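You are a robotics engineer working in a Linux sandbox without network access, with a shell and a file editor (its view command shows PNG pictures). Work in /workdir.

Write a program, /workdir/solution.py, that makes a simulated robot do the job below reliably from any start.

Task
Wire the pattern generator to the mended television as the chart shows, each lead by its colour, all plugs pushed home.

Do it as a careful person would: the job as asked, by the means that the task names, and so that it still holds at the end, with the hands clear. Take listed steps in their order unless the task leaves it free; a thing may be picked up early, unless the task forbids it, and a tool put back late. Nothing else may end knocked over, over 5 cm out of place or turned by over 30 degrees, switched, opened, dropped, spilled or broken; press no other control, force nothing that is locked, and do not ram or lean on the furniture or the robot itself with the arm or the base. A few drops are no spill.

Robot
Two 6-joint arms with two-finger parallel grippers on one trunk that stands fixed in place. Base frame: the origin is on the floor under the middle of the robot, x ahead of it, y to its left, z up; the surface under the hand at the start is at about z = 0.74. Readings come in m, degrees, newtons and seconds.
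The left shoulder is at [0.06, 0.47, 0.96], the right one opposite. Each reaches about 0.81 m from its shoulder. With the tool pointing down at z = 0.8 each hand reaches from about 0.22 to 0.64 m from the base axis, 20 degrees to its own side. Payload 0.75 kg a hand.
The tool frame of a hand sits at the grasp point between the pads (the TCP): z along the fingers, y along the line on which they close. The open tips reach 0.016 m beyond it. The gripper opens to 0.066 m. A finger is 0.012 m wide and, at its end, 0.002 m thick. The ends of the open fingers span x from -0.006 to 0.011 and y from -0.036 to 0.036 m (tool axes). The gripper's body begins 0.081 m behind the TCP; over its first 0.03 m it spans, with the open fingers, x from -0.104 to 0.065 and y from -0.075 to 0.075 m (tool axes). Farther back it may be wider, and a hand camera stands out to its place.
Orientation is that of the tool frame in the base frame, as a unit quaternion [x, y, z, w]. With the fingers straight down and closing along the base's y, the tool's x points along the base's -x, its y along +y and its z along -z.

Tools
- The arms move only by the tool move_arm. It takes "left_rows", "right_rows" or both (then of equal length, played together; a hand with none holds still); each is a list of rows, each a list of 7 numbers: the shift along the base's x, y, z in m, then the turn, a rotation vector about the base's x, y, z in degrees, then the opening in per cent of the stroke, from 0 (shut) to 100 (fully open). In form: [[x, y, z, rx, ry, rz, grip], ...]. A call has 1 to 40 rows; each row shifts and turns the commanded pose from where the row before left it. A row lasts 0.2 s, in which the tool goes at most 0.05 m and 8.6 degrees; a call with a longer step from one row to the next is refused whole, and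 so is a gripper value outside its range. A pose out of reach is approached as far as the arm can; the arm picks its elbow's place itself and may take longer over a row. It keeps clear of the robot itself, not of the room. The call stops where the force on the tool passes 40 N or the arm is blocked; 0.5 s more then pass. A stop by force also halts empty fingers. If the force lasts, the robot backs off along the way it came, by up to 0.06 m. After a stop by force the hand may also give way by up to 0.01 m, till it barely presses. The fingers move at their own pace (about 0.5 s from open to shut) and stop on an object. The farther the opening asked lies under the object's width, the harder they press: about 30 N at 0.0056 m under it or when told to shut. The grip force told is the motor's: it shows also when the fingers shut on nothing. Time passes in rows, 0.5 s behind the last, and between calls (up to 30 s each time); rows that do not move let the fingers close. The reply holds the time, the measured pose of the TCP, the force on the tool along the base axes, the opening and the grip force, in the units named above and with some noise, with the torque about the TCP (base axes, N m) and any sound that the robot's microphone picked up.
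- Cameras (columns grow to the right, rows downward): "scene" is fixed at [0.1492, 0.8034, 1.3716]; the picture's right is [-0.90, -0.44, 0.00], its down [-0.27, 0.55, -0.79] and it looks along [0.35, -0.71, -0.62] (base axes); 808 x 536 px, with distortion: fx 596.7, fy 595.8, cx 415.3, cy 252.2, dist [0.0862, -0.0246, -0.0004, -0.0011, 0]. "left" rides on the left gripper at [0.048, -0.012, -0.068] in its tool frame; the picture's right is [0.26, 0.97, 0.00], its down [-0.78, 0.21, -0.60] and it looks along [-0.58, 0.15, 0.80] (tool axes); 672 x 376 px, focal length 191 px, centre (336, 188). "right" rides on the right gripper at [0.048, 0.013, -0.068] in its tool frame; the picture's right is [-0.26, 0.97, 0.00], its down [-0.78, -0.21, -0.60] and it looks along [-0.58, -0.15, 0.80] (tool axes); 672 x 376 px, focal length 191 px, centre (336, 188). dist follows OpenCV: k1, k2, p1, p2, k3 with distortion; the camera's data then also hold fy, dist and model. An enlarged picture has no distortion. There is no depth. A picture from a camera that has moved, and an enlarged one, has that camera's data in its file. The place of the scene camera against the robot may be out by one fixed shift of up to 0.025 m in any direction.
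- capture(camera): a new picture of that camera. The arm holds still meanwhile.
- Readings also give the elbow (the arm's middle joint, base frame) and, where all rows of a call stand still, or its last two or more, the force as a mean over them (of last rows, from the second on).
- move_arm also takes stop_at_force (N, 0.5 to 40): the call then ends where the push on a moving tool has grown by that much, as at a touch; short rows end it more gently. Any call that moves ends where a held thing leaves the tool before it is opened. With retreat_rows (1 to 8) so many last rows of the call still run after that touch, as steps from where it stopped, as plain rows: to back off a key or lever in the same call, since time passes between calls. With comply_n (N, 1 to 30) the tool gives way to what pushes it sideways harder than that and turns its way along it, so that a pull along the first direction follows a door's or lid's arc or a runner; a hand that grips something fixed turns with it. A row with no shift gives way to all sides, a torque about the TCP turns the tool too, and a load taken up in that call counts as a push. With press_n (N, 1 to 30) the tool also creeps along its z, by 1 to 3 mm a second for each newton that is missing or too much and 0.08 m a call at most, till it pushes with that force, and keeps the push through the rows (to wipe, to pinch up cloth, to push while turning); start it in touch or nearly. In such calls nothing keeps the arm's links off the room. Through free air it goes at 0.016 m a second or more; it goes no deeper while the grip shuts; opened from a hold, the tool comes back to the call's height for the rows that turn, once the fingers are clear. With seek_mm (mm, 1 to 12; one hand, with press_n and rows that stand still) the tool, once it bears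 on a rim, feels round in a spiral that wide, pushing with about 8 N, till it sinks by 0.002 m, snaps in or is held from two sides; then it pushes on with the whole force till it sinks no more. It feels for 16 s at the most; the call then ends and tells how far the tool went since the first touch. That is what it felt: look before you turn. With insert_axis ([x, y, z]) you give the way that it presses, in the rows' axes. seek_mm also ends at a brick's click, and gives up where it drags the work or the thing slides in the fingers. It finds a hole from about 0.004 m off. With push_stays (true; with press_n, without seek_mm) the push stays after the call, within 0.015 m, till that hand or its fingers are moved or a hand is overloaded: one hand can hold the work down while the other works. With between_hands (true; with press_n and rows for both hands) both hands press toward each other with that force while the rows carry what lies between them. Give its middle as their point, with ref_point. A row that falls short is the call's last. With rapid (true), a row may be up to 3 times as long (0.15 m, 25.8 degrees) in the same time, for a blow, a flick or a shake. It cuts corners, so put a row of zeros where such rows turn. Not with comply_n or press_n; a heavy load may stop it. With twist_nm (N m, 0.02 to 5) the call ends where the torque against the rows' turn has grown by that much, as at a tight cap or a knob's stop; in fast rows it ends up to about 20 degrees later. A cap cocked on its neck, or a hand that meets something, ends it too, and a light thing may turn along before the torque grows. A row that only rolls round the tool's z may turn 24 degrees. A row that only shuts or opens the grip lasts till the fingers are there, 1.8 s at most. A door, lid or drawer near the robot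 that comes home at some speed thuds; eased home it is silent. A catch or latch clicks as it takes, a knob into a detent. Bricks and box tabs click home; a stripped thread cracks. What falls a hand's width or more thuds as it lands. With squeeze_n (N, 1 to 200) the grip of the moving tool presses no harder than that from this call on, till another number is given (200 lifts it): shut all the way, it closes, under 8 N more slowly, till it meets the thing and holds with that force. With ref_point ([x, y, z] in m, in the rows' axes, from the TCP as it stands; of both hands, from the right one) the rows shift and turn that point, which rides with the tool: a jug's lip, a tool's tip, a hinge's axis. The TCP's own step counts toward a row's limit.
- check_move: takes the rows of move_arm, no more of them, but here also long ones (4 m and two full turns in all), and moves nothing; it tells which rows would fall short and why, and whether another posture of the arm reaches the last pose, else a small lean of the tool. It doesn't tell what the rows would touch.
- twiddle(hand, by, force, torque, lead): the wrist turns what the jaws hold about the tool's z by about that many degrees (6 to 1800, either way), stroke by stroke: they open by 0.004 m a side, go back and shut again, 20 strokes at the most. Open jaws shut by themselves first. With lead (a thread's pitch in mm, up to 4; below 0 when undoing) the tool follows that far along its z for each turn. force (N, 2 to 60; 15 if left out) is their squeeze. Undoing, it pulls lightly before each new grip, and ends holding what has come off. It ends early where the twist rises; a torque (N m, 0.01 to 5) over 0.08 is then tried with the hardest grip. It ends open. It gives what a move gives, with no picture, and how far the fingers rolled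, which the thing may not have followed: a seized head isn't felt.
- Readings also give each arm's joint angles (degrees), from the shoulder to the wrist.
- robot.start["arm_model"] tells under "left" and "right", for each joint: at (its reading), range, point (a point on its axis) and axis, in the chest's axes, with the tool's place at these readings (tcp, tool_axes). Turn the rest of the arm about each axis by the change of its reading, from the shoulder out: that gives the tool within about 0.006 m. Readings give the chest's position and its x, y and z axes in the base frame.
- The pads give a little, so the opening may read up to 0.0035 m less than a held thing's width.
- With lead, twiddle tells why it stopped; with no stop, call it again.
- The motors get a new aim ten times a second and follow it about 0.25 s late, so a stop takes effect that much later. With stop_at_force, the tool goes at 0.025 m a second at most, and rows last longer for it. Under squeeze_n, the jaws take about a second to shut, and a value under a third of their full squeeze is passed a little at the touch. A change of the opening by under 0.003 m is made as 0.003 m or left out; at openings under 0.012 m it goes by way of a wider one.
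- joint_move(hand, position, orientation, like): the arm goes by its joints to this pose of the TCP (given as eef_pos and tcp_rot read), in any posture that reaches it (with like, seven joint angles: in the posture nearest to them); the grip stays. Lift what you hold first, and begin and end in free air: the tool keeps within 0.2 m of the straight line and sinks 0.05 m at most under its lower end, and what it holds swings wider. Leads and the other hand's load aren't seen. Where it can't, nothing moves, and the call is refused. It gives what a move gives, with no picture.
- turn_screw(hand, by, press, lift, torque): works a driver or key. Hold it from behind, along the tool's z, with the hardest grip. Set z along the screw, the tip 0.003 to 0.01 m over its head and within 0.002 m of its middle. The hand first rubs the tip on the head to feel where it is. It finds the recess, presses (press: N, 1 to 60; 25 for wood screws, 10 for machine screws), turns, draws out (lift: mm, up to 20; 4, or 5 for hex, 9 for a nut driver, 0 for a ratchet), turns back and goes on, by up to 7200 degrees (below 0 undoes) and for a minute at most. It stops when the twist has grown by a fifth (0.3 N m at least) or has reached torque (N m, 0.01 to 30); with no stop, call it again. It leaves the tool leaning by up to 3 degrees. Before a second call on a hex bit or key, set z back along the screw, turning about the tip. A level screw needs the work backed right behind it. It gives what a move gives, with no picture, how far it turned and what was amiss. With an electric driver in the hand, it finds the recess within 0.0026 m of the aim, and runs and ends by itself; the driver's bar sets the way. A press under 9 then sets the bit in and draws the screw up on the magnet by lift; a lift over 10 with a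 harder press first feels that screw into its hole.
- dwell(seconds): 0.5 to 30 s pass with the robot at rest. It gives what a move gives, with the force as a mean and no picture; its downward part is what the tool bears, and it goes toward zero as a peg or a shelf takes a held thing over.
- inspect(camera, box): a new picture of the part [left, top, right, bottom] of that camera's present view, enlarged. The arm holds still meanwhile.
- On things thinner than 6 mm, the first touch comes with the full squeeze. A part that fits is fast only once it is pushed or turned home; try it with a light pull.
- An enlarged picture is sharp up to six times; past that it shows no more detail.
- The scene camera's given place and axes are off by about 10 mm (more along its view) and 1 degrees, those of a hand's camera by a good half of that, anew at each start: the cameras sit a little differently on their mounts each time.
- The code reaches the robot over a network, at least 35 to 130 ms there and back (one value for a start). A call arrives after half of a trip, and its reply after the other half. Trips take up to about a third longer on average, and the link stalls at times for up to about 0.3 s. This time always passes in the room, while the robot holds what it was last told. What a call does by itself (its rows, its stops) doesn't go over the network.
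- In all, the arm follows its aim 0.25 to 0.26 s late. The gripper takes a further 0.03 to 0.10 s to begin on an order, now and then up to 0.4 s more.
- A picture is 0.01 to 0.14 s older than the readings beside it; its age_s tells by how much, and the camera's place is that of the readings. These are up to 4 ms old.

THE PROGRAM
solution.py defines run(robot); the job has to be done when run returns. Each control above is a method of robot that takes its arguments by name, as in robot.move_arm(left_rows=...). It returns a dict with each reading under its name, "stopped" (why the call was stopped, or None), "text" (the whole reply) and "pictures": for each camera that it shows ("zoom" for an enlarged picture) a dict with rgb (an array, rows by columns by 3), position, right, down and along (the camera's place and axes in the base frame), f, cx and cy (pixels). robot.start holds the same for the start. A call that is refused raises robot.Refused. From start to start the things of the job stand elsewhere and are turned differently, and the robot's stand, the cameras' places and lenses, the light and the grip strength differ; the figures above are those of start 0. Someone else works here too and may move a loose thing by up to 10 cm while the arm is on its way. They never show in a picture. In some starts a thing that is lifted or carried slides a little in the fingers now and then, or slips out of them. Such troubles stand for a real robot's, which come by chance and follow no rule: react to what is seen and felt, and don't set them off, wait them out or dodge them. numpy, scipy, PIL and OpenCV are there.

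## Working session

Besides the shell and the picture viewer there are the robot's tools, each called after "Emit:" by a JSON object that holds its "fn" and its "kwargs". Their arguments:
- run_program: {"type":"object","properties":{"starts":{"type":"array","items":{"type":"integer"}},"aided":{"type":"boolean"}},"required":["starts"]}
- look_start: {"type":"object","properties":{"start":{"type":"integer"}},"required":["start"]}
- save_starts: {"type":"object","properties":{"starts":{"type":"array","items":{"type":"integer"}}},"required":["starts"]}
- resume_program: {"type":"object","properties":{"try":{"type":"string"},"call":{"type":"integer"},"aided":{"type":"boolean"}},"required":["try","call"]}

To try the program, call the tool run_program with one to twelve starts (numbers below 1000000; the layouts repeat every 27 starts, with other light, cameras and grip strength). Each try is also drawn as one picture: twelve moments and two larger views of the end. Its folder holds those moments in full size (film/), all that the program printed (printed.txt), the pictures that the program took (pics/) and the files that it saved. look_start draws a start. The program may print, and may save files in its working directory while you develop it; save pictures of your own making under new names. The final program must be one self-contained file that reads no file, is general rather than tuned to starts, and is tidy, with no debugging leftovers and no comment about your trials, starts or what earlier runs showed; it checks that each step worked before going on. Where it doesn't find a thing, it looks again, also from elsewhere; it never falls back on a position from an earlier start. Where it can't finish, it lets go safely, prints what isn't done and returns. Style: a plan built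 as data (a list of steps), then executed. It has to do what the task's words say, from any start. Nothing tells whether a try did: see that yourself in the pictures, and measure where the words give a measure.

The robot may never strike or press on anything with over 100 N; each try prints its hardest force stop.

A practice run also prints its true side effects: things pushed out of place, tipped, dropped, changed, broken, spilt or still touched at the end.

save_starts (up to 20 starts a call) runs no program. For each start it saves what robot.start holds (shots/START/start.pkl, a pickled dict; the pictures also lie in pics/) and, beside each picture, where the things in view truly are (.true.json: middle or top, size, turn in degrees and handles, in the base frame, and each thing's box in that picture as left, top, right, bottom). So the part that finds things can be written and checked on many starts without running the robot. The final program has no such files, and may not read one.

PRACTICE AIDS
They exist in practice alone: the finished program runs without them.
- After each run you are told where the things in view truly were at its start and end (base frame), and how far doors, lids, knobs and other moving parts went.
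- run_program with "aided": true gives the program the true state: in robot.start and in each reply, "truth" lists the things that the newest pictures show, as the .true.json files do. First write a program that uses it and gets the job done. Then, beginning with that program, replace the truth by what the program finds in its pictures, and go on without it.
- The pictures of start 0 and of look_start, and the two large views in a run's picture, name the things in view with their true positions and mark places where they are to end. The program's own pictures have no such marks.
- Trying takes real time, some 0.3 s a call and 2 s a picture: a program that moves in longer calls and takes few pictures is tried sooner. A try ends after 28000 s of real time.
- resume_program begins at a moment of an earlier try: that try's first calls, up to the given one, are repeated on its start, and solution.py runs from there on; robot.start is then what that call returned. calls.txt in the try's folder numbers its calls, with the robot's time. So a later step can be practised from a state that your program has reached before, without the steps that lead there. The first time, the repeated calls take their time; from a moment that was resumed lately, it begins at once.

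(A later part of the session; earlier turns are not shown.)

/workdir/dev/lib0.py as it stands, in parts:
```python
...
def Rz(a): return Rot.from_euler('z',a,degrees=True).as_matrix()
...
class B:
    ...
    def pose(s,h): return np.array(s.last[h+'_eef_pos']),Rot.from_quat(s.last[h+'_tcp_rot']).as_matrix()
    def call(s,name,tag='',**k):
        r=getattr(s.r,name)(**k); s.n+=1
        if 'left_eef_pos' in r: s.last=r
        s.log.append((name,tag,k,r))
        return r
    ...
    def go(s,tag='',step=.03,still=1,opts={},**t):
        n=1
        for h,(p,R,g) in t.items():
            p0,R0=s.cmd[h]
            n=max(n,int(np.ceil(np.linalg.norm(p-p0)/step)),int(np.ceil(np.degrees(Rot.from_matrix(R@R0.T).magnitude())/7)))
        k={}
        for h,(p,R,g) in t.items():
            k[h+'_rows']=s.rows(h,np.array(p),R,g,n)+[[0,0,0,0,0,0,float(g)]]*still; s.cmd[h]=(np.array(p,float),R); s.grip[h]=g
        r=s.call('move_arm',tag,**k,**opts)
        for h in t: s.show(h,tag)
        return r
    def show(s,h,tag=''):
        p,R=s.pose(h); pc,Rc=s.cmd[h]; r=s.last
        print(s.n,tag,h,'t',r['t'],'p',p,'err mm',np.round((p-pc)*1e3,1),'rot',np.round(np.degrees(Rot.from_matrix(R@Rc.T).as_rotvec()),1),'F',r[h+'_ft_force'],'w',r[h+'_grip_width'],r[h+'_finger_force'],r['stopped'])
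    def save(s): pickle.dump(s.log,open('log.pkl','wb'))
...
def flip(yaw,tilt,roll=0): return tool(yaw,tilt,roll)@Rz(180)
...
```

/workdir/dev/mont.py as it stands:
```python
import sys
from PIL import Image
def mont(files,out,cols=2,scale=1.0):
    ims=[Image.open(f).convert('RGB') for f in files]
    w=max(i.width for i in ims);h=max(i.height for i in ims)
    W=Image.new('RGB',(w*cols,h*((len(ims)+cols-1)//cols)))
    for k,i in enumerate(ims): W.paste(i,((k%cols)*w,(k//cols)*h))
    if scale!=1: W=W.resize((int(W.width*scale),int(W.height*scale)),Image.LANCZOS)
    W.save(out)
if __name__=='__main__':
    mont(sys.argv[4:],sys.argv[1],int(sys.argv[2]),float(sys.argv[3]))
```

Emit:
{"fn": "run_program", "kwargs": {"starts": [0], "aided": true}}

```text
start 0: the program crashed; ended at 20 s after 30 calls; force stops 1, the hardest at 51 N; side effects: none; picture: runs/004_start0/film.png
truly, at the start (base frame, m): yellow lead middle [0.325, 0.134, 0.743]; yellow plug middle [0.267, 0.413, 0.746], turned 5.0 degrees; yellow plug middle [0.372, -0.147, 0.746], turned 5.0 degrees; white lead middle [0.32, -0.074, 0.743]; white plug middle [0.279, 0.21, 0.746], turned -172.0 degrees; white plug middle [0.368, -0.359, 0.746], turned 7.0 degrees; red lead middle [0.414, 0.034, 0.742]; red plug middle [0.418, 0.325, 0.746], turned -179.0 degrees; red plug middle [0.413, -0.257, 0.746], turned -179.0 degrees; black lead middle [0.32, 0.067, 0.742]; black plug middle [0.336, 0.354, 0.747], turned -2.0 degrees; black plug middle [0.309, -0.219, 0.747], turned 0.0 degrees; pattern generator middle [0.581, 0.176, 0.788], turned -70.0 degrees; mended television middle [0.627, -0.111, 0.862], turned -91.0 degrees; wiring chart middle [0.747, 0.238, 0.88],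 turned -92.0 degrees
truly, at the end (base frame, m): yellow lead middle [0.325, 0.134, 0.743]; yellow plug middle [0.267, 0.413, 0.746], turned 5.0 degrees; yellow plug middle [0.372, -0.147, 0.746], turned 5.0 degrees; white lead middle [0.32, -0.074, 0.743]; white plug middle [0.279, 0.21, 0.746], turned -172.0 degrees; white plug middle [0.368, -0.359, 0.746], turned 7.0 degrees; red lead middle [0.414, 0.034, 0.742]; red plug middle [0.418, 0.325, 0.746], turned -179.0 degrees; red plug middle [0.413, -0.257, 0.746], turned -179.0 degrees; black lead middle [0.32, 0.067, 0.742]; black plug middle [0.336, 0.354, 0.747], turned -2.0 degrees; black plug middle [0.309, -0.219, 0.747], turned 0.0 degrees; pattern generator middle [0.581, 0.176, 0.788], turned -70.0 degrees; mended television middle [0.627, -0.111, 0.862], turned -91.0 degrees; wiring chart middle [0.747, 0.238, 0.88], turned -92.0 degrees
9] err mm [-0.9 -0.5 -2.1] rot [0.2 1.8 0.2] F [5.8, -5.0, 0.4] w 0.066 0.1 None
1 t right t 3.4 p [ 0.3289 -0.251   0.9506] err mm [-1.1 -1.   0.6] rot [-0.2  2.  -0.2] F [6.5, 5.3, -0.5] w 0.066 0.0 None
4 t left t 7.2 p [0.3289 0.2504 0.9484] err mm [-1.1  0.4 -1.6] rot [1.2 1.9 0.9] F [4.1, -7.4, -0.2] w 0.066 0.0 None
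4 t right t 7.2 p [ 0.3299 -0.2521  0.9518] err mm [-0.1 -2.1  1.8] rot [-1.5  1.8 -1.2] F [5.2, 5.5, -0.2] w 0.066 0.0 None
7 a left t 9.4 p [0.3606 0.1552 0.8467] err mm [-10.6  34.3  26.7] rot [-2.   9.1  1.4] F [2.4, -5.4, -3.6] w 0.066 0.1 stopped in row 8 (right hand): the force on the tool passed its limit at 51 N (the readings are from after the stop) (hand on the robot's body); the commanded pose is now the measured one
7 a right t 9.4 p [ 0.3439 -0.1561  0.8672] err mm [ -6.6 -19.9  47.2] rot [-4.4  7.6  2.7] F [1.3, 3.4, 5.9] w 0.066 0.2 stopped in row 8 (right hand): the force on the tool passed its limit at 51 N (the readings are from after the stop) (hand on the robot's body); the commanded pose is now the measured one
13 a left t 11.6 p [0.4392 0.1664 0.8416] err mm [-14.   36.9  31.6] rot [-1.9  9.6  1.3] F [-4.9, 5.3, 1.7] w 0.0129 0.2 None
13 a right t 11.6 p [ 0.4225 -0.1323  0.8543] err mm [ -8.5 -24.7  44.3] rot [-1.9  8.3  3.1] F [-4.7, -6.5, 1.5] w 0.0129 0.2 None
19 up left t 14.0 p [0.3684 0.2814 0.9302] err mm [-11.6  31.4  30.2] rot [-2.1  9.8  1. ] F [5.5, -5.0, -2.8] w 0.0657 0.0 None
19 up right t 14.0 p [ 0.3733 -0.2204  0.9399] err mm [ -6.7 -20.4  39.9] rot [-2.5  8.7  3.1] F [5.6, 5.6, -2.3] w 0.066 0.1 None
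20 pl left t 17.4 p [0.4042 0.3585 0.8785] err mm [-13.8  33.5  32.5] rot [-8.8  1.2  0.4] F [-6.9, 3.1, -0.2] w 0.0297 0.0 None
20 pl right t 17.4 p [ 0.4036 -0.2797  0.8916] err mm [ -9.4 -22.7  45.6] rot [7.3 2.  3.8] F [-7.3, -6.0, 1.0] w 0.03 0.1 None
25 pl left t 19.2 p [0.4069 0.3483 0.8217] err mm [-11.1  33.3  35.7] rot [-9.4  0.8  1. ] F [0.9, -0.8, 3.7] w 0.0297 0.0 None
25 pl right t 19.2 p [ 0.4058 -0.2703  0.8343] err mm [ -7.2 -23.3  48.3] rot [7.6 1.9 3.2] F [0.8, 0.3, 3.1] w 0.03 0.0 None
Traceback (most recent call last):
  File "solution.py", line 71, in run
    c=b.last['pictures']['scene']; u,v=proj(c,pl+[0,0,.07])
      ~~~~~~~~~~~~~~~~~~^^^^^^^^^
KeyError: 'scene'
```

```bash
cd /workdir/runs/004_start0/pics; ls *.png | tr '\n' ' '; python3 /workdir/dev/mont.py /tmp/a.png 2 1 002_left.png 003_right.png 005_left.png 006_right.png 009_zoom.png 011_zoom.png  015_zoom.png 017_zoom.png;  python3 /workdir/dev/mont.py /tmp/b.png 2 1 012_scene.png 030_scene.png 2>&1 | tail -1
```

```text
000_left.png 000_right.png 000_scene.png 002_left.png 003_right.png 006_left.png 007_right.png 009_left.png 010_zoom.png 011_right.png 012_zoom.png 013_scene.png 015_left.png 016_zoom.png 017_right.png 018_zoom.png 019_scene.png 023_left.png 024_zoom.png 025_right.png 026_zoom.png 028_left.png 029_zoom.png 030_right.png 031_zoom.png 032_scene.png FileNotFoundError: [Errno 2] No such file or directory: '012_scene.png'Traceback (most recent call last):
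  File "/workdir/dev/mont.py", line 11, in <module>
    mont(sys.argv[4:],sys.argv[1],int(sys.argv[2]),float(sys.argv[3]))
    ~~~~^^^^^^^^^^^^^^^^^^^^^^^^^^^^^^^^^^^^^^^^^^^^^^^^^^^^^^^^^^^^^^
  File "/workdir/dev/mont.py", line 4, in mont
    ims=[Image.open(f).convert('RGB') for f in files]
         ~~~~~~~~~~^^^
    fp = builtins.open(filename, "rb")
FileNotFoundError: [Errno 2] No such file or directory: '005_left.png'
```

View /tmp/a.png

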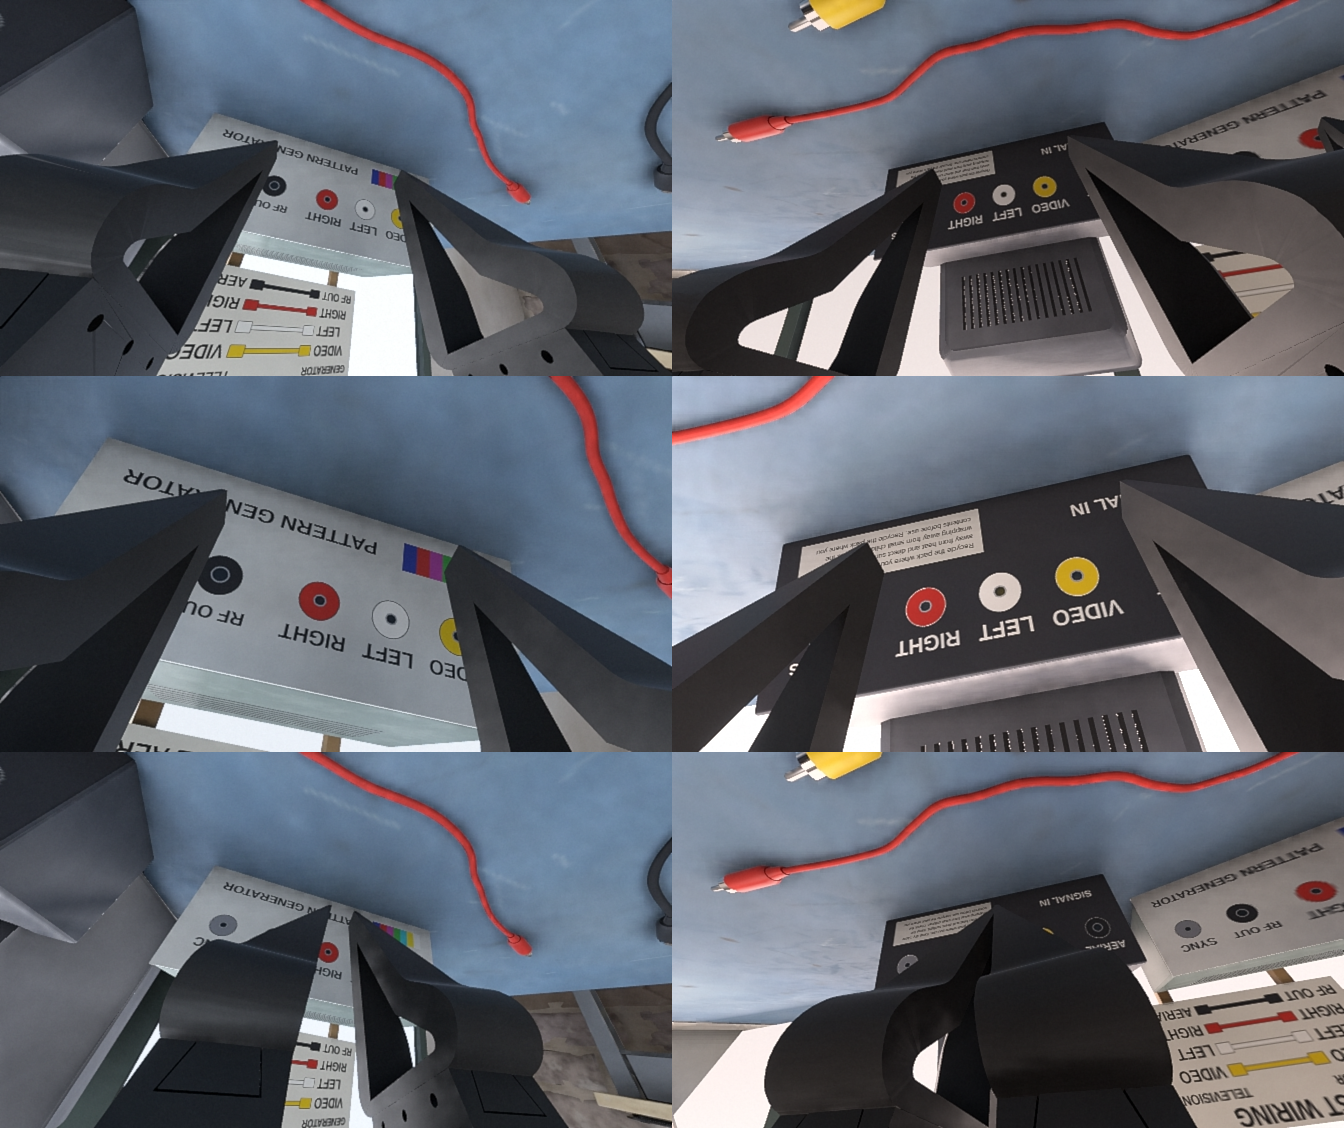

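View /tmp/b.png

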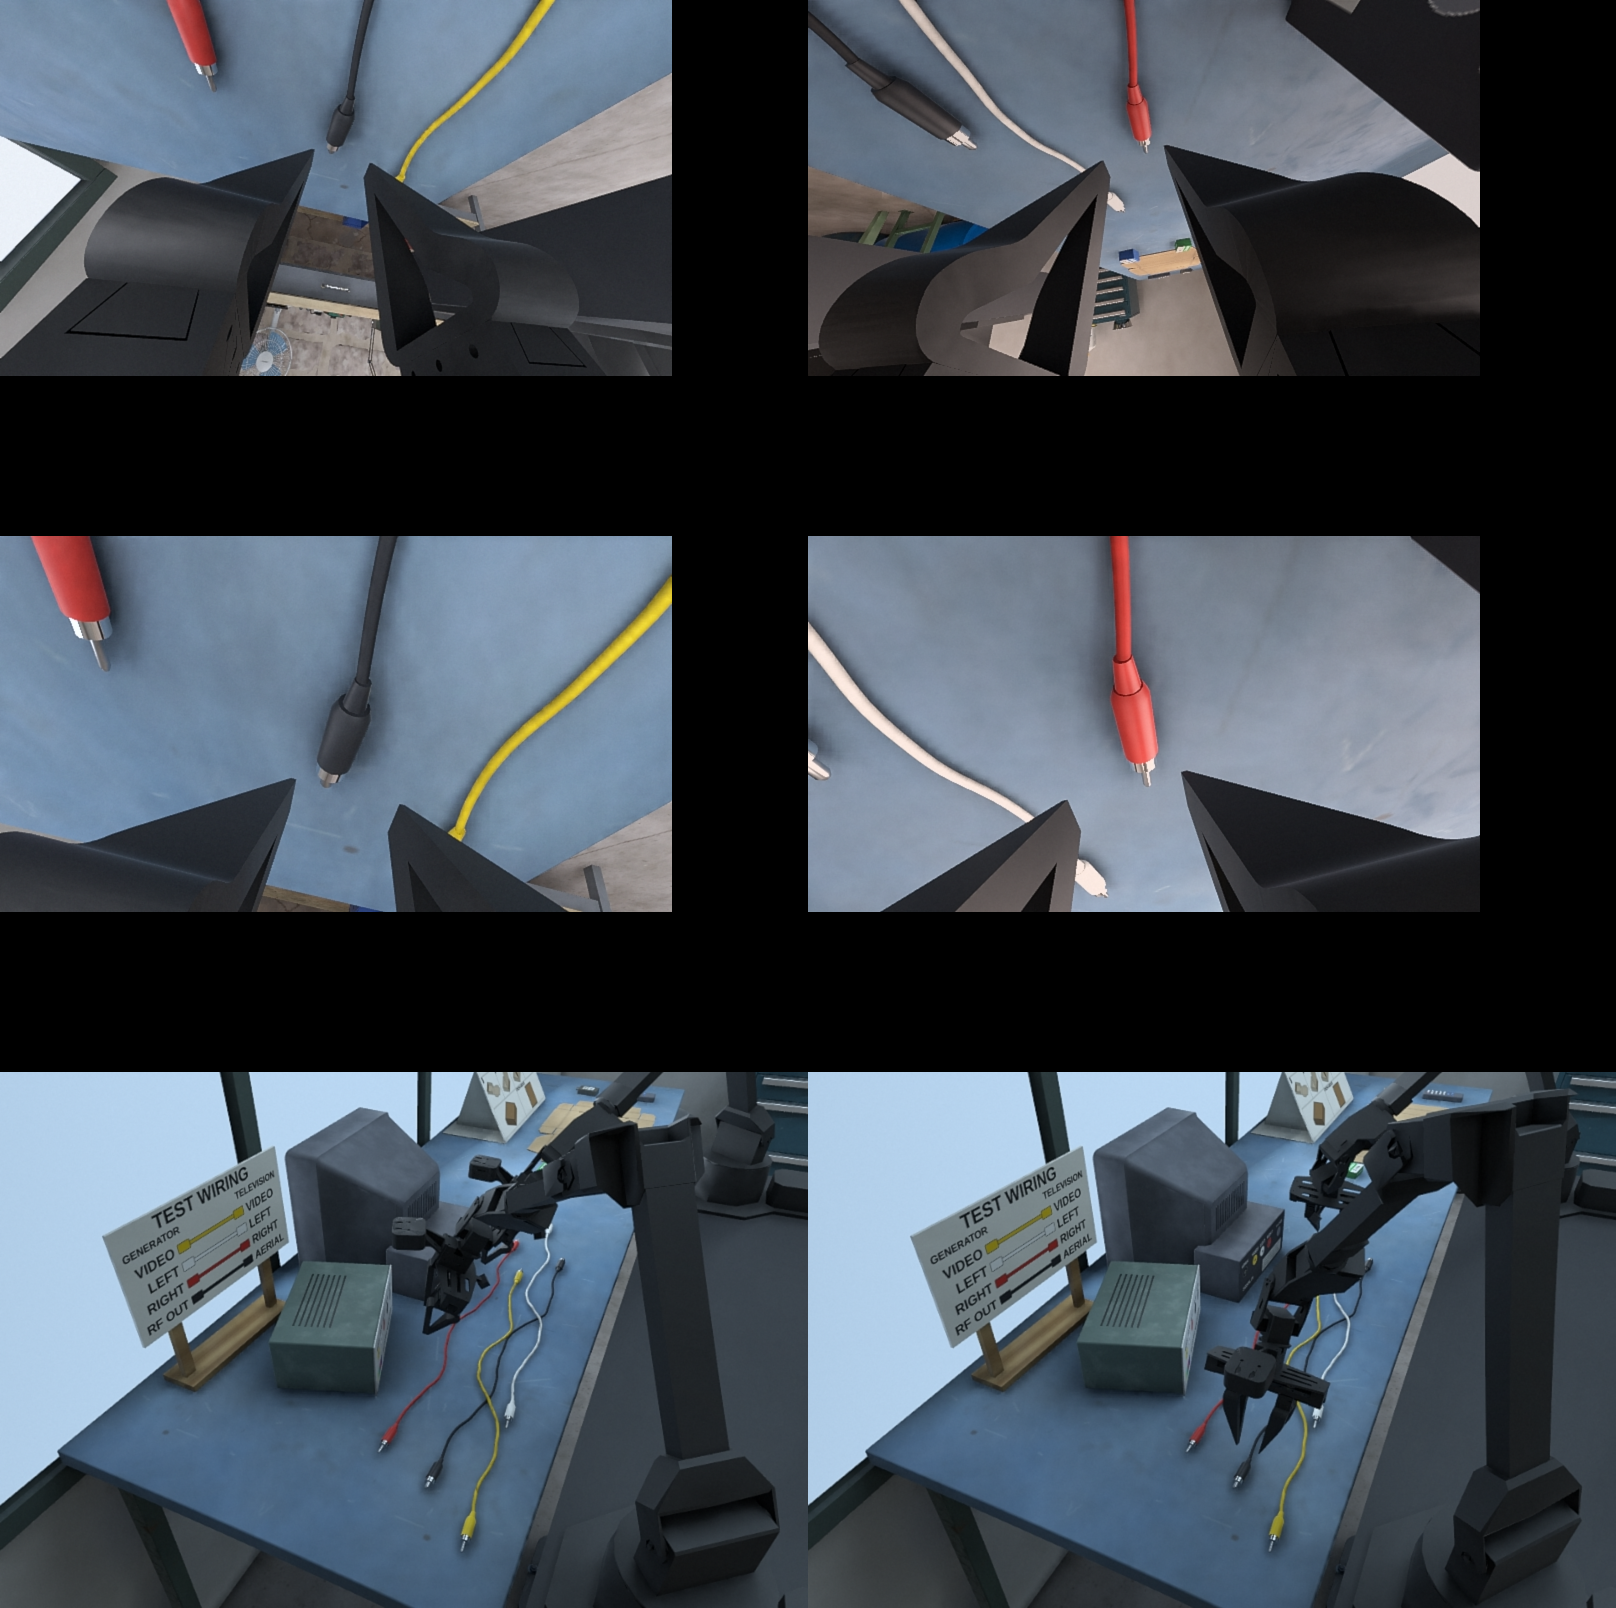

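```bash
cd /workdir/runs/004_start0/pics; rm /tmp/a.png /tmp/b.png; python3 /workdir/dev/mont.py /tmp/a.png 2 1 006_left.png 007_right.png 010_zoom.png 012_zoom.png  015_left.png 017_right.png 029_zoom.png 031_zoom.png &&  python3 /workdir/dev/mont.py /tmp/b.png 2 1 013_scene.png 032_scene.png
```

```text
(no output)
```

View /tmp/a.png

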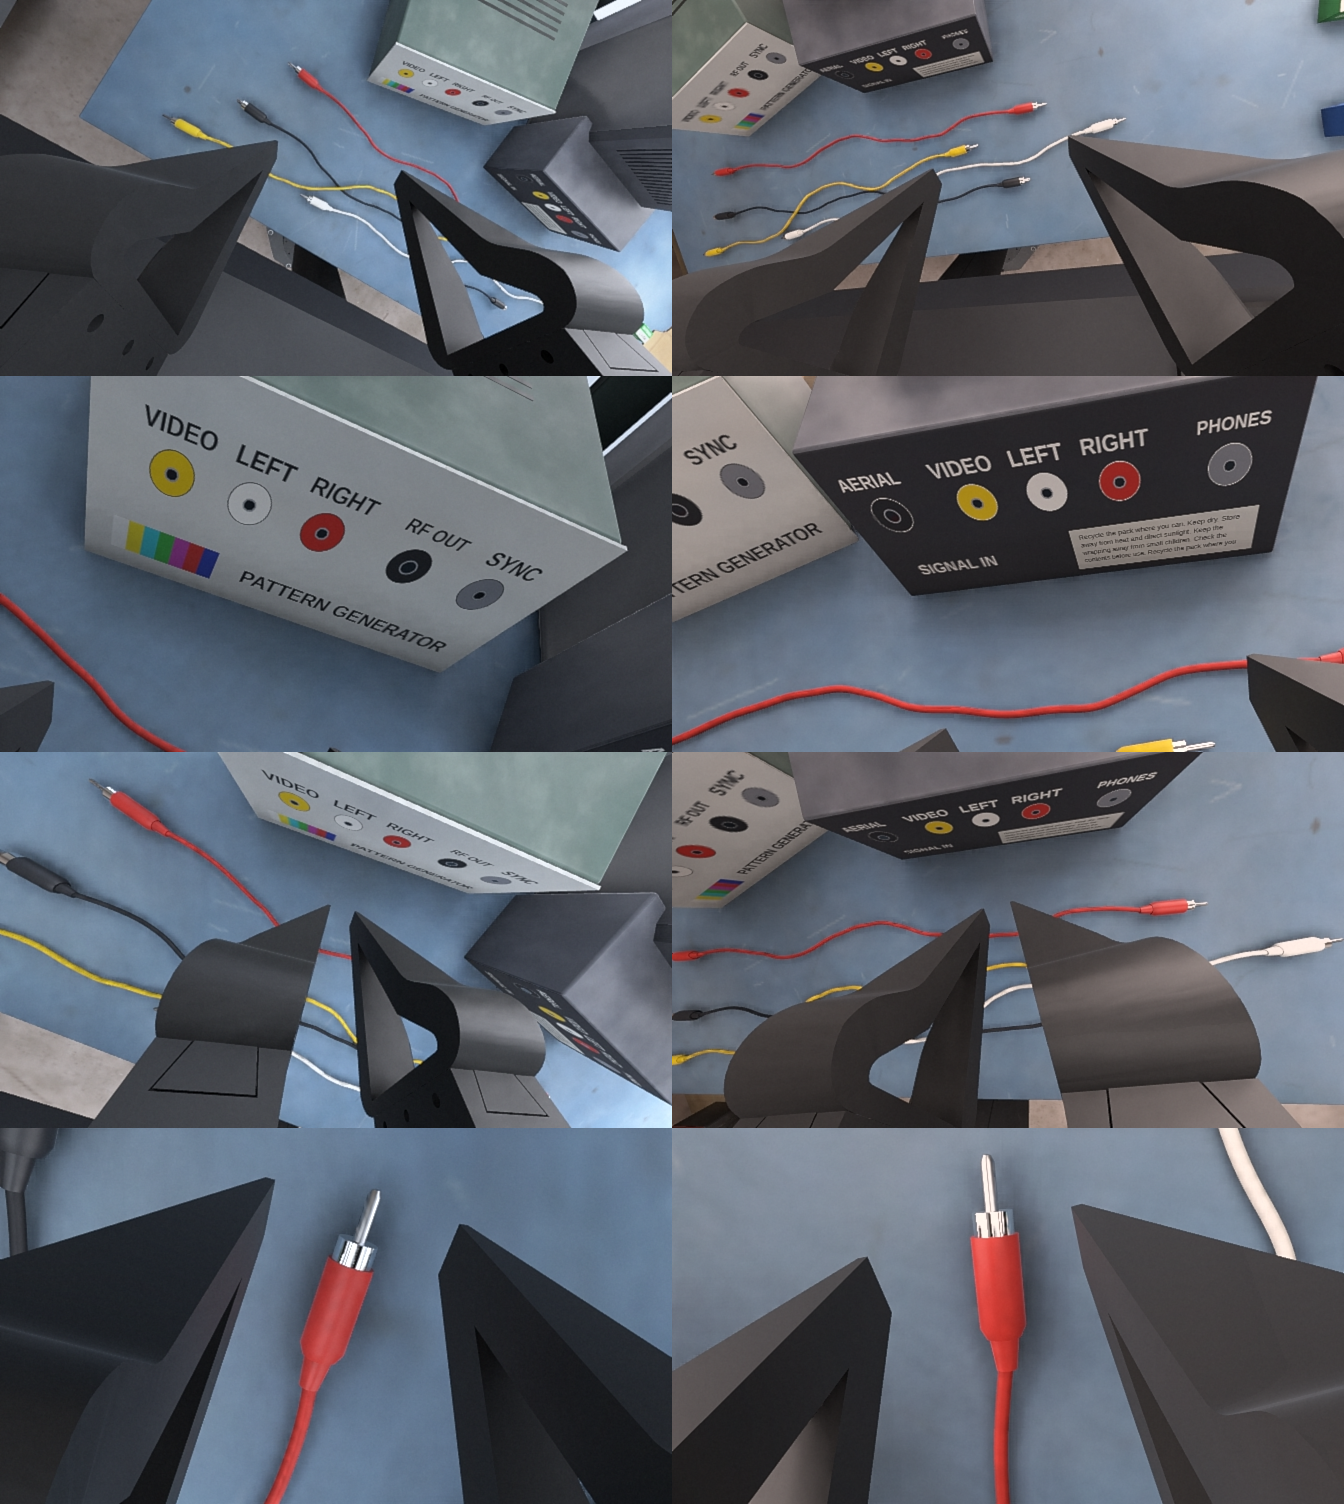

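View /tmp/b.png

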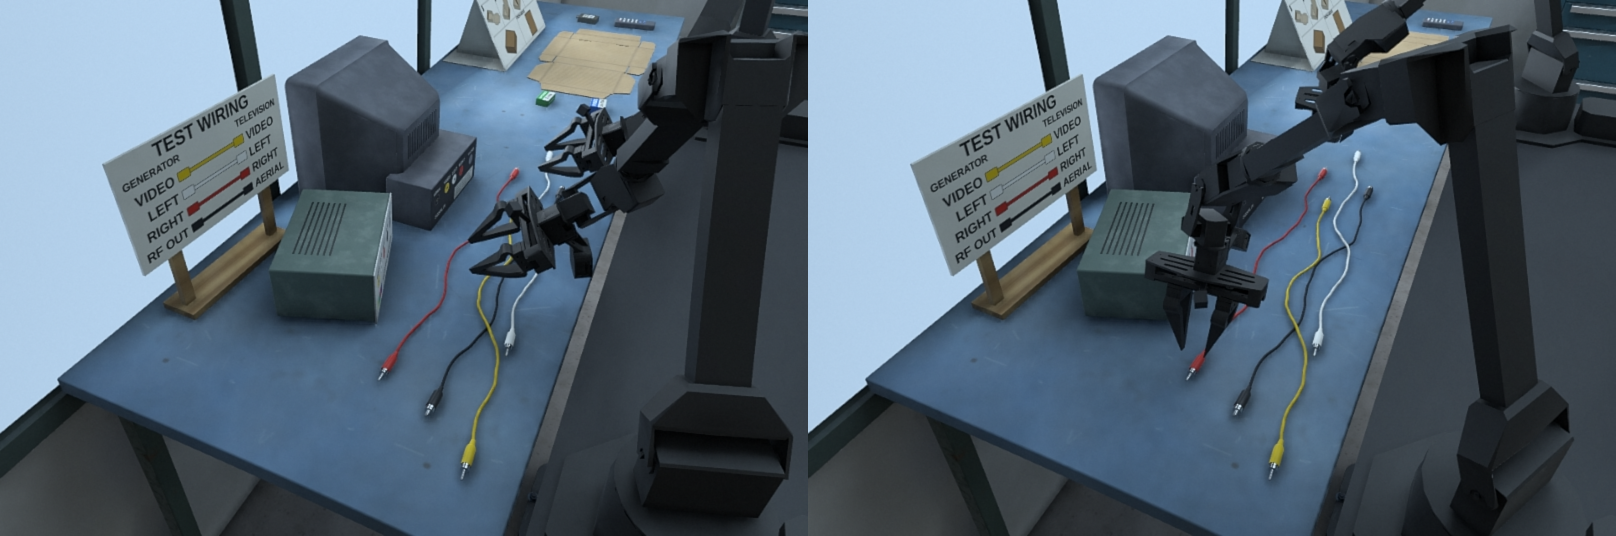

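```bash
cd /workdir; cat > dev/util.py <<'E'
import numpy as np,pickle,cv2,json
np.set_printoptions(precision=4,suppress=True,linewidth=200)
def start(s): return pickle.load(open(f'/workdir/shots/{s}/start.pkl','rb'))
def proj(c,P):
    d=np.asarray(P,float)-c['position']; z=d@c['along']
    x=(d@c['right'])/z;y=(d@c['down'])/z
    if 'dist' in c:
        k1,k2,p1,p2,k3=c['dist'];r=x*x+y*y;g=1+k1*r+k2*r*r
        x,y=x*g+2*p1*x*y+p2*(r+2*x*x),y*g+p1*(r+2*y*y)+2*p2*x*y
    return np.stack([c['cx']+c['f']*x,c['cy']+c.get('fy',c['f'])*y],-1)
def save(fn,rgb): cv2.imwrite(fn,np.ascontiguousarray(rgb[...,::-1]))
def grid(ims,cols):
    h=max(i.shape[0] for i in ims);w=max(i.shape[1] for i in ims)
    W=np.zeros((h*((len(ims)+cols-1)//cols),w*cols,3),np.uint8)
    for k,i in enumerate(ims): W[(k//cols)*h:(k//cols)*h+i.shape[0],(k%cols)*w:(k%cols)*w+i.shape[1]]=i
    return W
E
cd dev; python3 - <<'E'
from util import *
ims=[]
for s in (26,6,2,16):
    c=start(s)['pictures']['scene']; im=np.clip((c['rgb']/255.)**.6*255,0,255).astype(np.uint8).copy()
    for z,col in((.83,(255,0,0)),(.79,(0,255,0))):
        for x in(.2,):
            P=np.array([[x,y,z] for y in np.linspace(-.6,.6,25)])
            for u in proj(c,P): 
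                if abs(u).max()<2000: cv2.circle(im,tuple(int(v) for v in u),2,col,-1)
    P=np.array([[.2,y,.74] for y in np.linspace(-.6,.6,25)])
    for u in proj(c,P): 
        if abs(u).max()<2000: cv2.circle(im,tuple(int(v) for v in u),2,(0,0,255),-1)
    ims.append(im)
save('/tmp/a.png',grid(ims,2))
E
```

```text
(no output)
```

View /tmp/a.png

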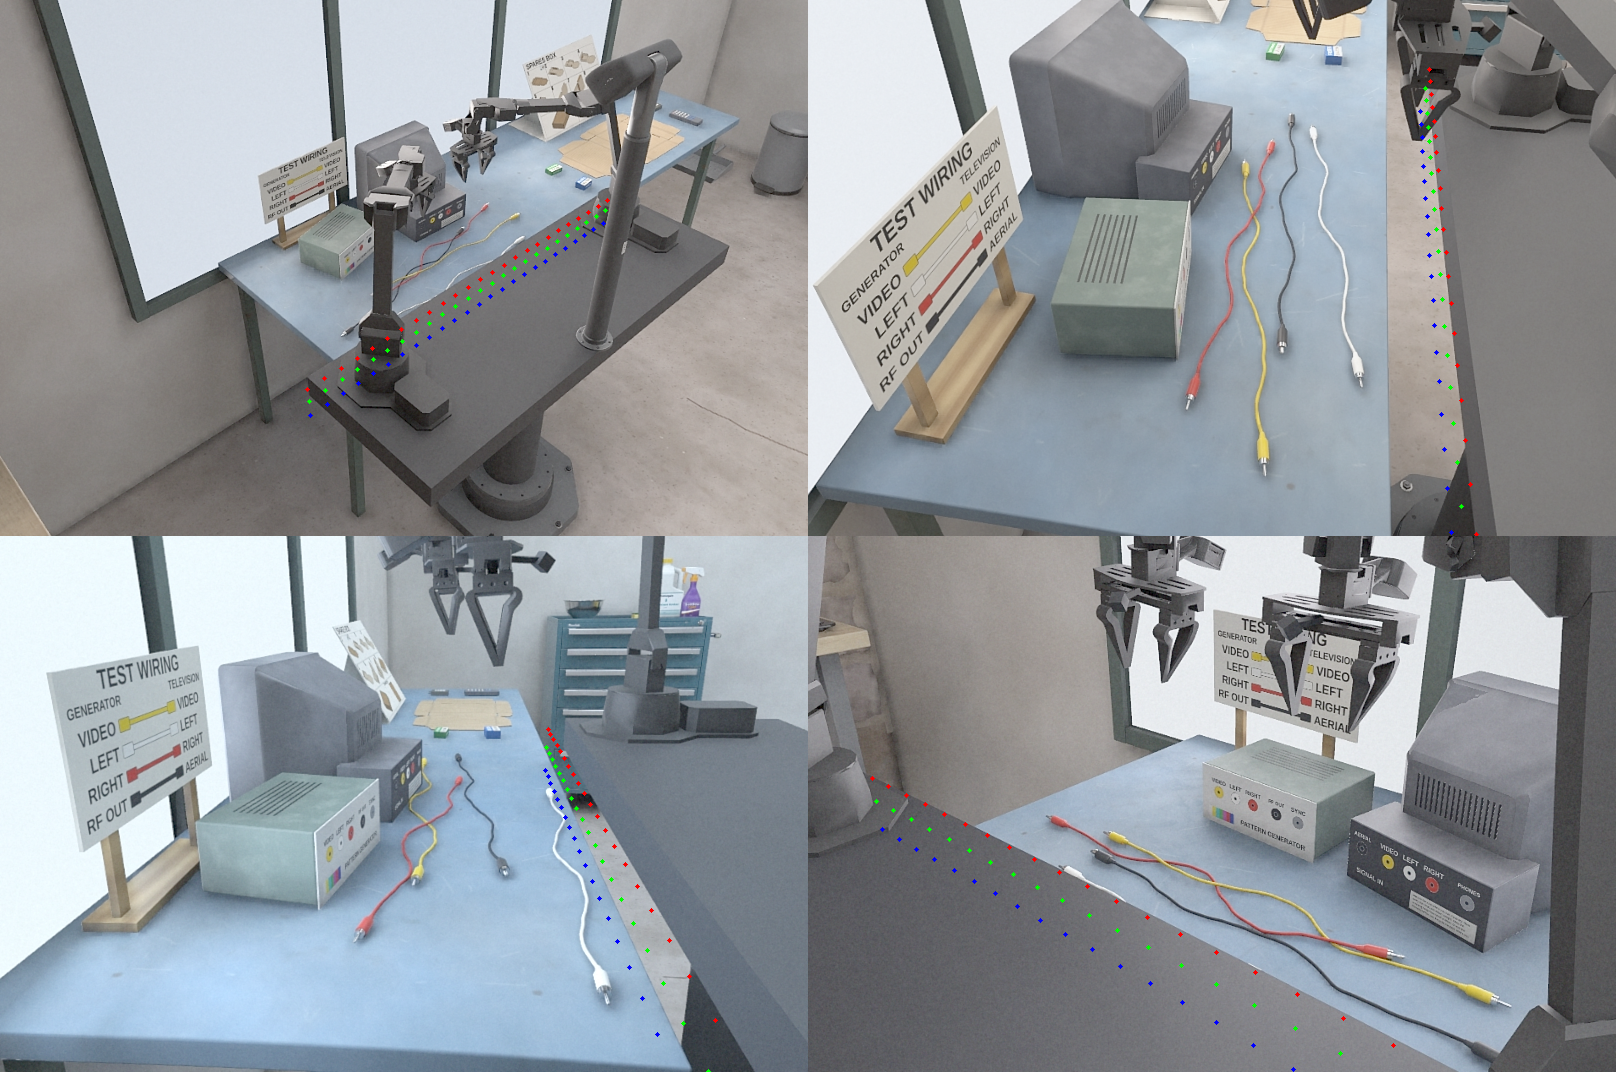

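```bash
cd /workdir/dev; cat >> util.py <<'E'
def ray(c,uv):
    uv=np.asarray(uv,float)
    x=(uv[...,0]-c['cx'])/c['f'];y=(uv[...,1]-c['cy'])/c.get('fy',c['f'])
    if 'dist' in c:
        q=cv2.undistortPoints(np.stack([x,y],-1).reshape(-1,1,2),np.eye(3),np.array(c['dist'])).reshape(uv.shape);x=q[...,0];y=q[...,1]
    return x[...,None]*c['right']+y[...,None]*c['down']+c['along']
def onz(c,uv,z):
    d=ray(c,uv); return c['position']+d*((z-c['position'][2])/d[...,2])[...,None]
def log(run): 
    import glob
    return pickle.load(open(glob.glob(f'/workdir/runs/{run:03d}_*')[0]+'/log.pkl','rb'))
E
python3 - <<'E'
from util import *
for s,pts in((6,[(645,170),(722,520)]),(2,[(575,205),(807,479)]),(16,[(192,302),(647,535)]),(26,[(308,380),(560,222)])):
    c=start(s)['pictures']['scene']
    print(s,[ (z,onz(c,pts,z)[:,0].round(3).tolist()) for z in(.80,.82,.83,.84)])
for s,pts in((6,[(580,100),(583,500)]),(2,[(540,195),(688,520)])):
    c=start(s)['pictures']['scene'];print('table edge',onz(c,pts,.74))
L=log(4)
for i,(n,t,k,r) in enumerate(L):
    if n=='inspect': print(i,k,{a:b for a,b in r['pictures']['zoom'].items() if a in('f','cx','cy')}, r['text'])
z1=L[8][3]['pictures']['zoom'];z2=L[10][3]['pictures']['zoom']
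a=cv2.resize(z1['rgb'],None,fx=2,fy=2,interpolation=cv2.INTER_CUBIC)
from scipy.optimize import least_squares
# panel corners: TL, TR, BR, BL
for z,pts in((z1,[(91,-60),(626,172),(437,295),(85,172)]),):
    pass
def rect(c,org,yaw,W,H,ppm=5):
    a=np.radians(yaw); e=np.array([np.sin(a),-np.cos(a),0])
    u,v=np.meshgrid((np.arange(W*ppm)/ppm-W/2)/1e3,(H-10-np.arange(H*ppm)/ppm)/1e3)
    P=org+u[...,None]*e+v[...,None]*np.array([0,0,1.])
    q=proj(c,P).astype(np.float32)
    return cv2.remap(c['rgb'],q[...,0],q[...,1],cv2.INTER_CUBIC)
from lib0 import Rz
g=np.array([.581,.176,.74])-Rz(20)@[.076,0,0]; t=np.array([.627,-.111,.74])-Rz(-1)@[.136,0,0]
save('/tmp/a.png',grid([rect(z1,g,20,260,120,3),rect(z2,t,-1,260,120,3)],2))
E
```

```text
6 [(0.8, [0.169, 0.14]), (0.82, [0.175, 0.147]), (0.83, [0.178, 0.151]), (0.84, [0.181, 0.154])]
2 [(0.8, [0.138, 0.113]), (0.82, [0.153, 0.13]), (0.83, [0.161, 0.138]), (0.84, [0.169, 0.147])]
16 [(0.8, [0.238, 0.238]), (0.82, [0.217, 0.217]), (0.83, [0.207, 0.207]), (0.84, [0.197, 0.197])]
26 [(0.8, [0.249, 0.253]), (0.82, [0.232, 0.236]), (0.83, [0.224, 0.228]), (0.84, [0.215, 0.219])]
table edge [[ 0.2638 -0.6379  0.74  ]
 [ 0.261   0.2752  0.74  ]]
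table edge [[ 0.1697 -1.0178  0.74  ]
 [ 0.1834  0.2734  0.74  ]]
8 {'camera': 'left', 'box': [254, 4, 554, 172]} {'f': 426.6, 'cx': 183.8, 'cy': 411.8} 2.24 times; it has an f, cx and cy of its own
10 {'camera': 'right', 'box': [139, 11, 439, 179]} {'f': 426.6, 'cx': 441.2, 'cy': 396.1} 2.24 times; it has an f, cx and cy of its own
14 {'camera': 'left', 'box': [209, 0, 609, 212]} {'f': 320.2, 'cx': 213.4, 'cy': 315.8} 1.68 times; it has an f, cx and cy of its own
16 {'camera': 'right', 'box': [92, 0, 492, 197]} {'f': 320.2, 'cx': 409.9, 'cy': 315.8} 1.68 times; it has an f, cx and cy of its own
21 {'camera': 'left', 'box': [251, 141, 411, 230]} {'f': 800.5, 'cx': 357.0, 'cy': 198.5} 4.20 times; it has an f, cx and cy of its own
23 {'camera': 'right', 'box': [259, 132, 419, 222]} {'f': 796.3, 'cx': 323.5, 'cy': 234.0} 4.18 times; it has an f, cx and cy of its own
26 {'camera': 'left', 'box': [233, 134, 433, 246]} {'f': 639.9, 'cx': 346.1, 'cy': 181.3} 3.36 times; it has an f, cx and cy of its own
28 {'camera': 'right', 'box': [237, 122, 437, 234]} {'f': 639.9, 'cx': 332.6, 'cy': 221.6} 3.36 times; it has an f, cx and cy of its own
```

View /tmp/a.png

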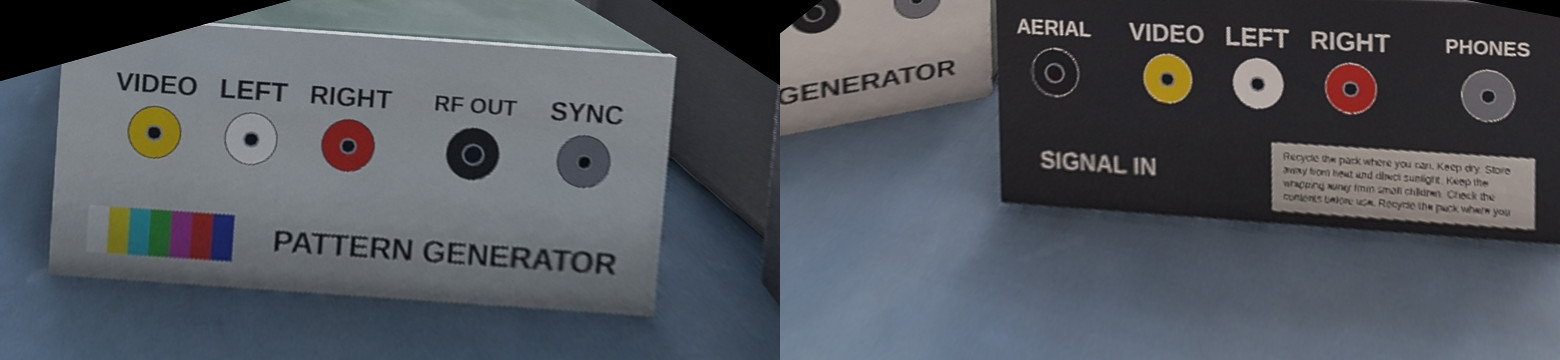

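```bash
cd /workdir; python3 - <<'E'
s=open('dev/lib0.py').read()
s=s.replace("""        for h in t: s.show(h,tag)
""","""        for h in t: s.show(h,tag)
        if r['stopped']: s.cmd={h:s.pose(h) for h in('left','right')}
""").replace("'F',r[h+'_ft_force']","'F',r[h+'_ft_force']")
s+='''
def truth(robot):
    T={}
    for t in robot.start['truth']: T.setdefault(t['name'],[]).append(t)
    return T
'''
open('dev/lib0.py','w').write(s)
E
cat > dev/e3.py <<'E'
def run(robot):
    b=B(robot); T=truth(robot)
    def zoom(h,P,half,tag,cam=None):
        cam=cam or h
        c=b.call('capture',tag,camera=cam)['pictures'][cam]; H,W=c['rgb'].shape[:2]
        u,v=proj(c,P); hv=half*H/W
        u=np.clip(u,half,W-half);v=np.clip(v,hv,H-hv)
        b.call('inspect',tag,camera=cam,box=[int(u-half),int(v-hv),int(u+half),int(v+hv)])
    try:
        g=T['pattern generator'][0];t=T['mended television'][0]
        gy=g['yaw']+90;ty=t['yaw']+90
        gp=np.r_[g['centre'][:2],.79]-Rz(gy)@[.076,0,0]; tp=np.r_[t['centre'][:2],.79]-Rz(ty)@[.136,0,0]
        L=np.array([.36,.3,.90]);Rr=np.array([.36,-.4,.90])
        b.go('t',left=(L,flip(90,10),100),right=(Rr,flip(-90,10),100))
        for gr in(100,50,18):
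            b.go('g',left=(L,flip(90,10),gr),right=(Rr,flip(-90,10),gr),still=4)
            for h in('left','right'):
                b.call('capture','fing',camera=h); b.call('inspect','fing',camera=h,box=[236,110,436,222])
            if gr!=50: zoom('left',L+[0,0,.09],130,'hand','scene')
        b.go('t',left=(L+[0,0,.03],flip(0,10),40),right=(Rr+[0,0,.03],flip(0,10),40))
        zoom('left',L+[0,0,.12],130,'hand','scene')
        for d,y,z,dy,tl in((.12,0,.10,0,45),(.08,0,.04,0,45),(.08,.05,.05,-15,40),(.09,-.03,.06,15,50),(.05,0,.02,0,30)):
            b.go('a',left=(gp-Rz(gy)@[d,-y-.02,-z],flip(gy+dy,tl),30),right=(tp-Rz(ty)@[d,y+.02,-z],flip(ty-dy,tl),30))
            zoom('left',gp,200,'gen');zoom('right',tp,200,'tv')
        b.go('up',left=(np.array([.36,.25,.90]),flip(20,30),60),right=(np.array([.36,-.25,.90]),flip(0,30),60))
        for col in('black','yellow'):
            P=sorted([p for p in T[col+' plug']],key=lambda p:-p['centre'][1]); pl=np.array(P[0]['centre']);pr=np.array(P[1]['centre'])
            for d,z,tl in((.035,.05,30),(.0,.06,15),(.07,.05,30)):
                b.go('pl',left=(pl+[0,-d,z],flip(90,tl),80),right=(pr+[0,d,z],flip(-90,tl),80))
                zoom('left',pl,110,col);zoom('right',pr,110,col)
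    finally: b.save()
E
cat dev/lib0.py dev/e3.py > solution.py
```

```text
(no output)
```

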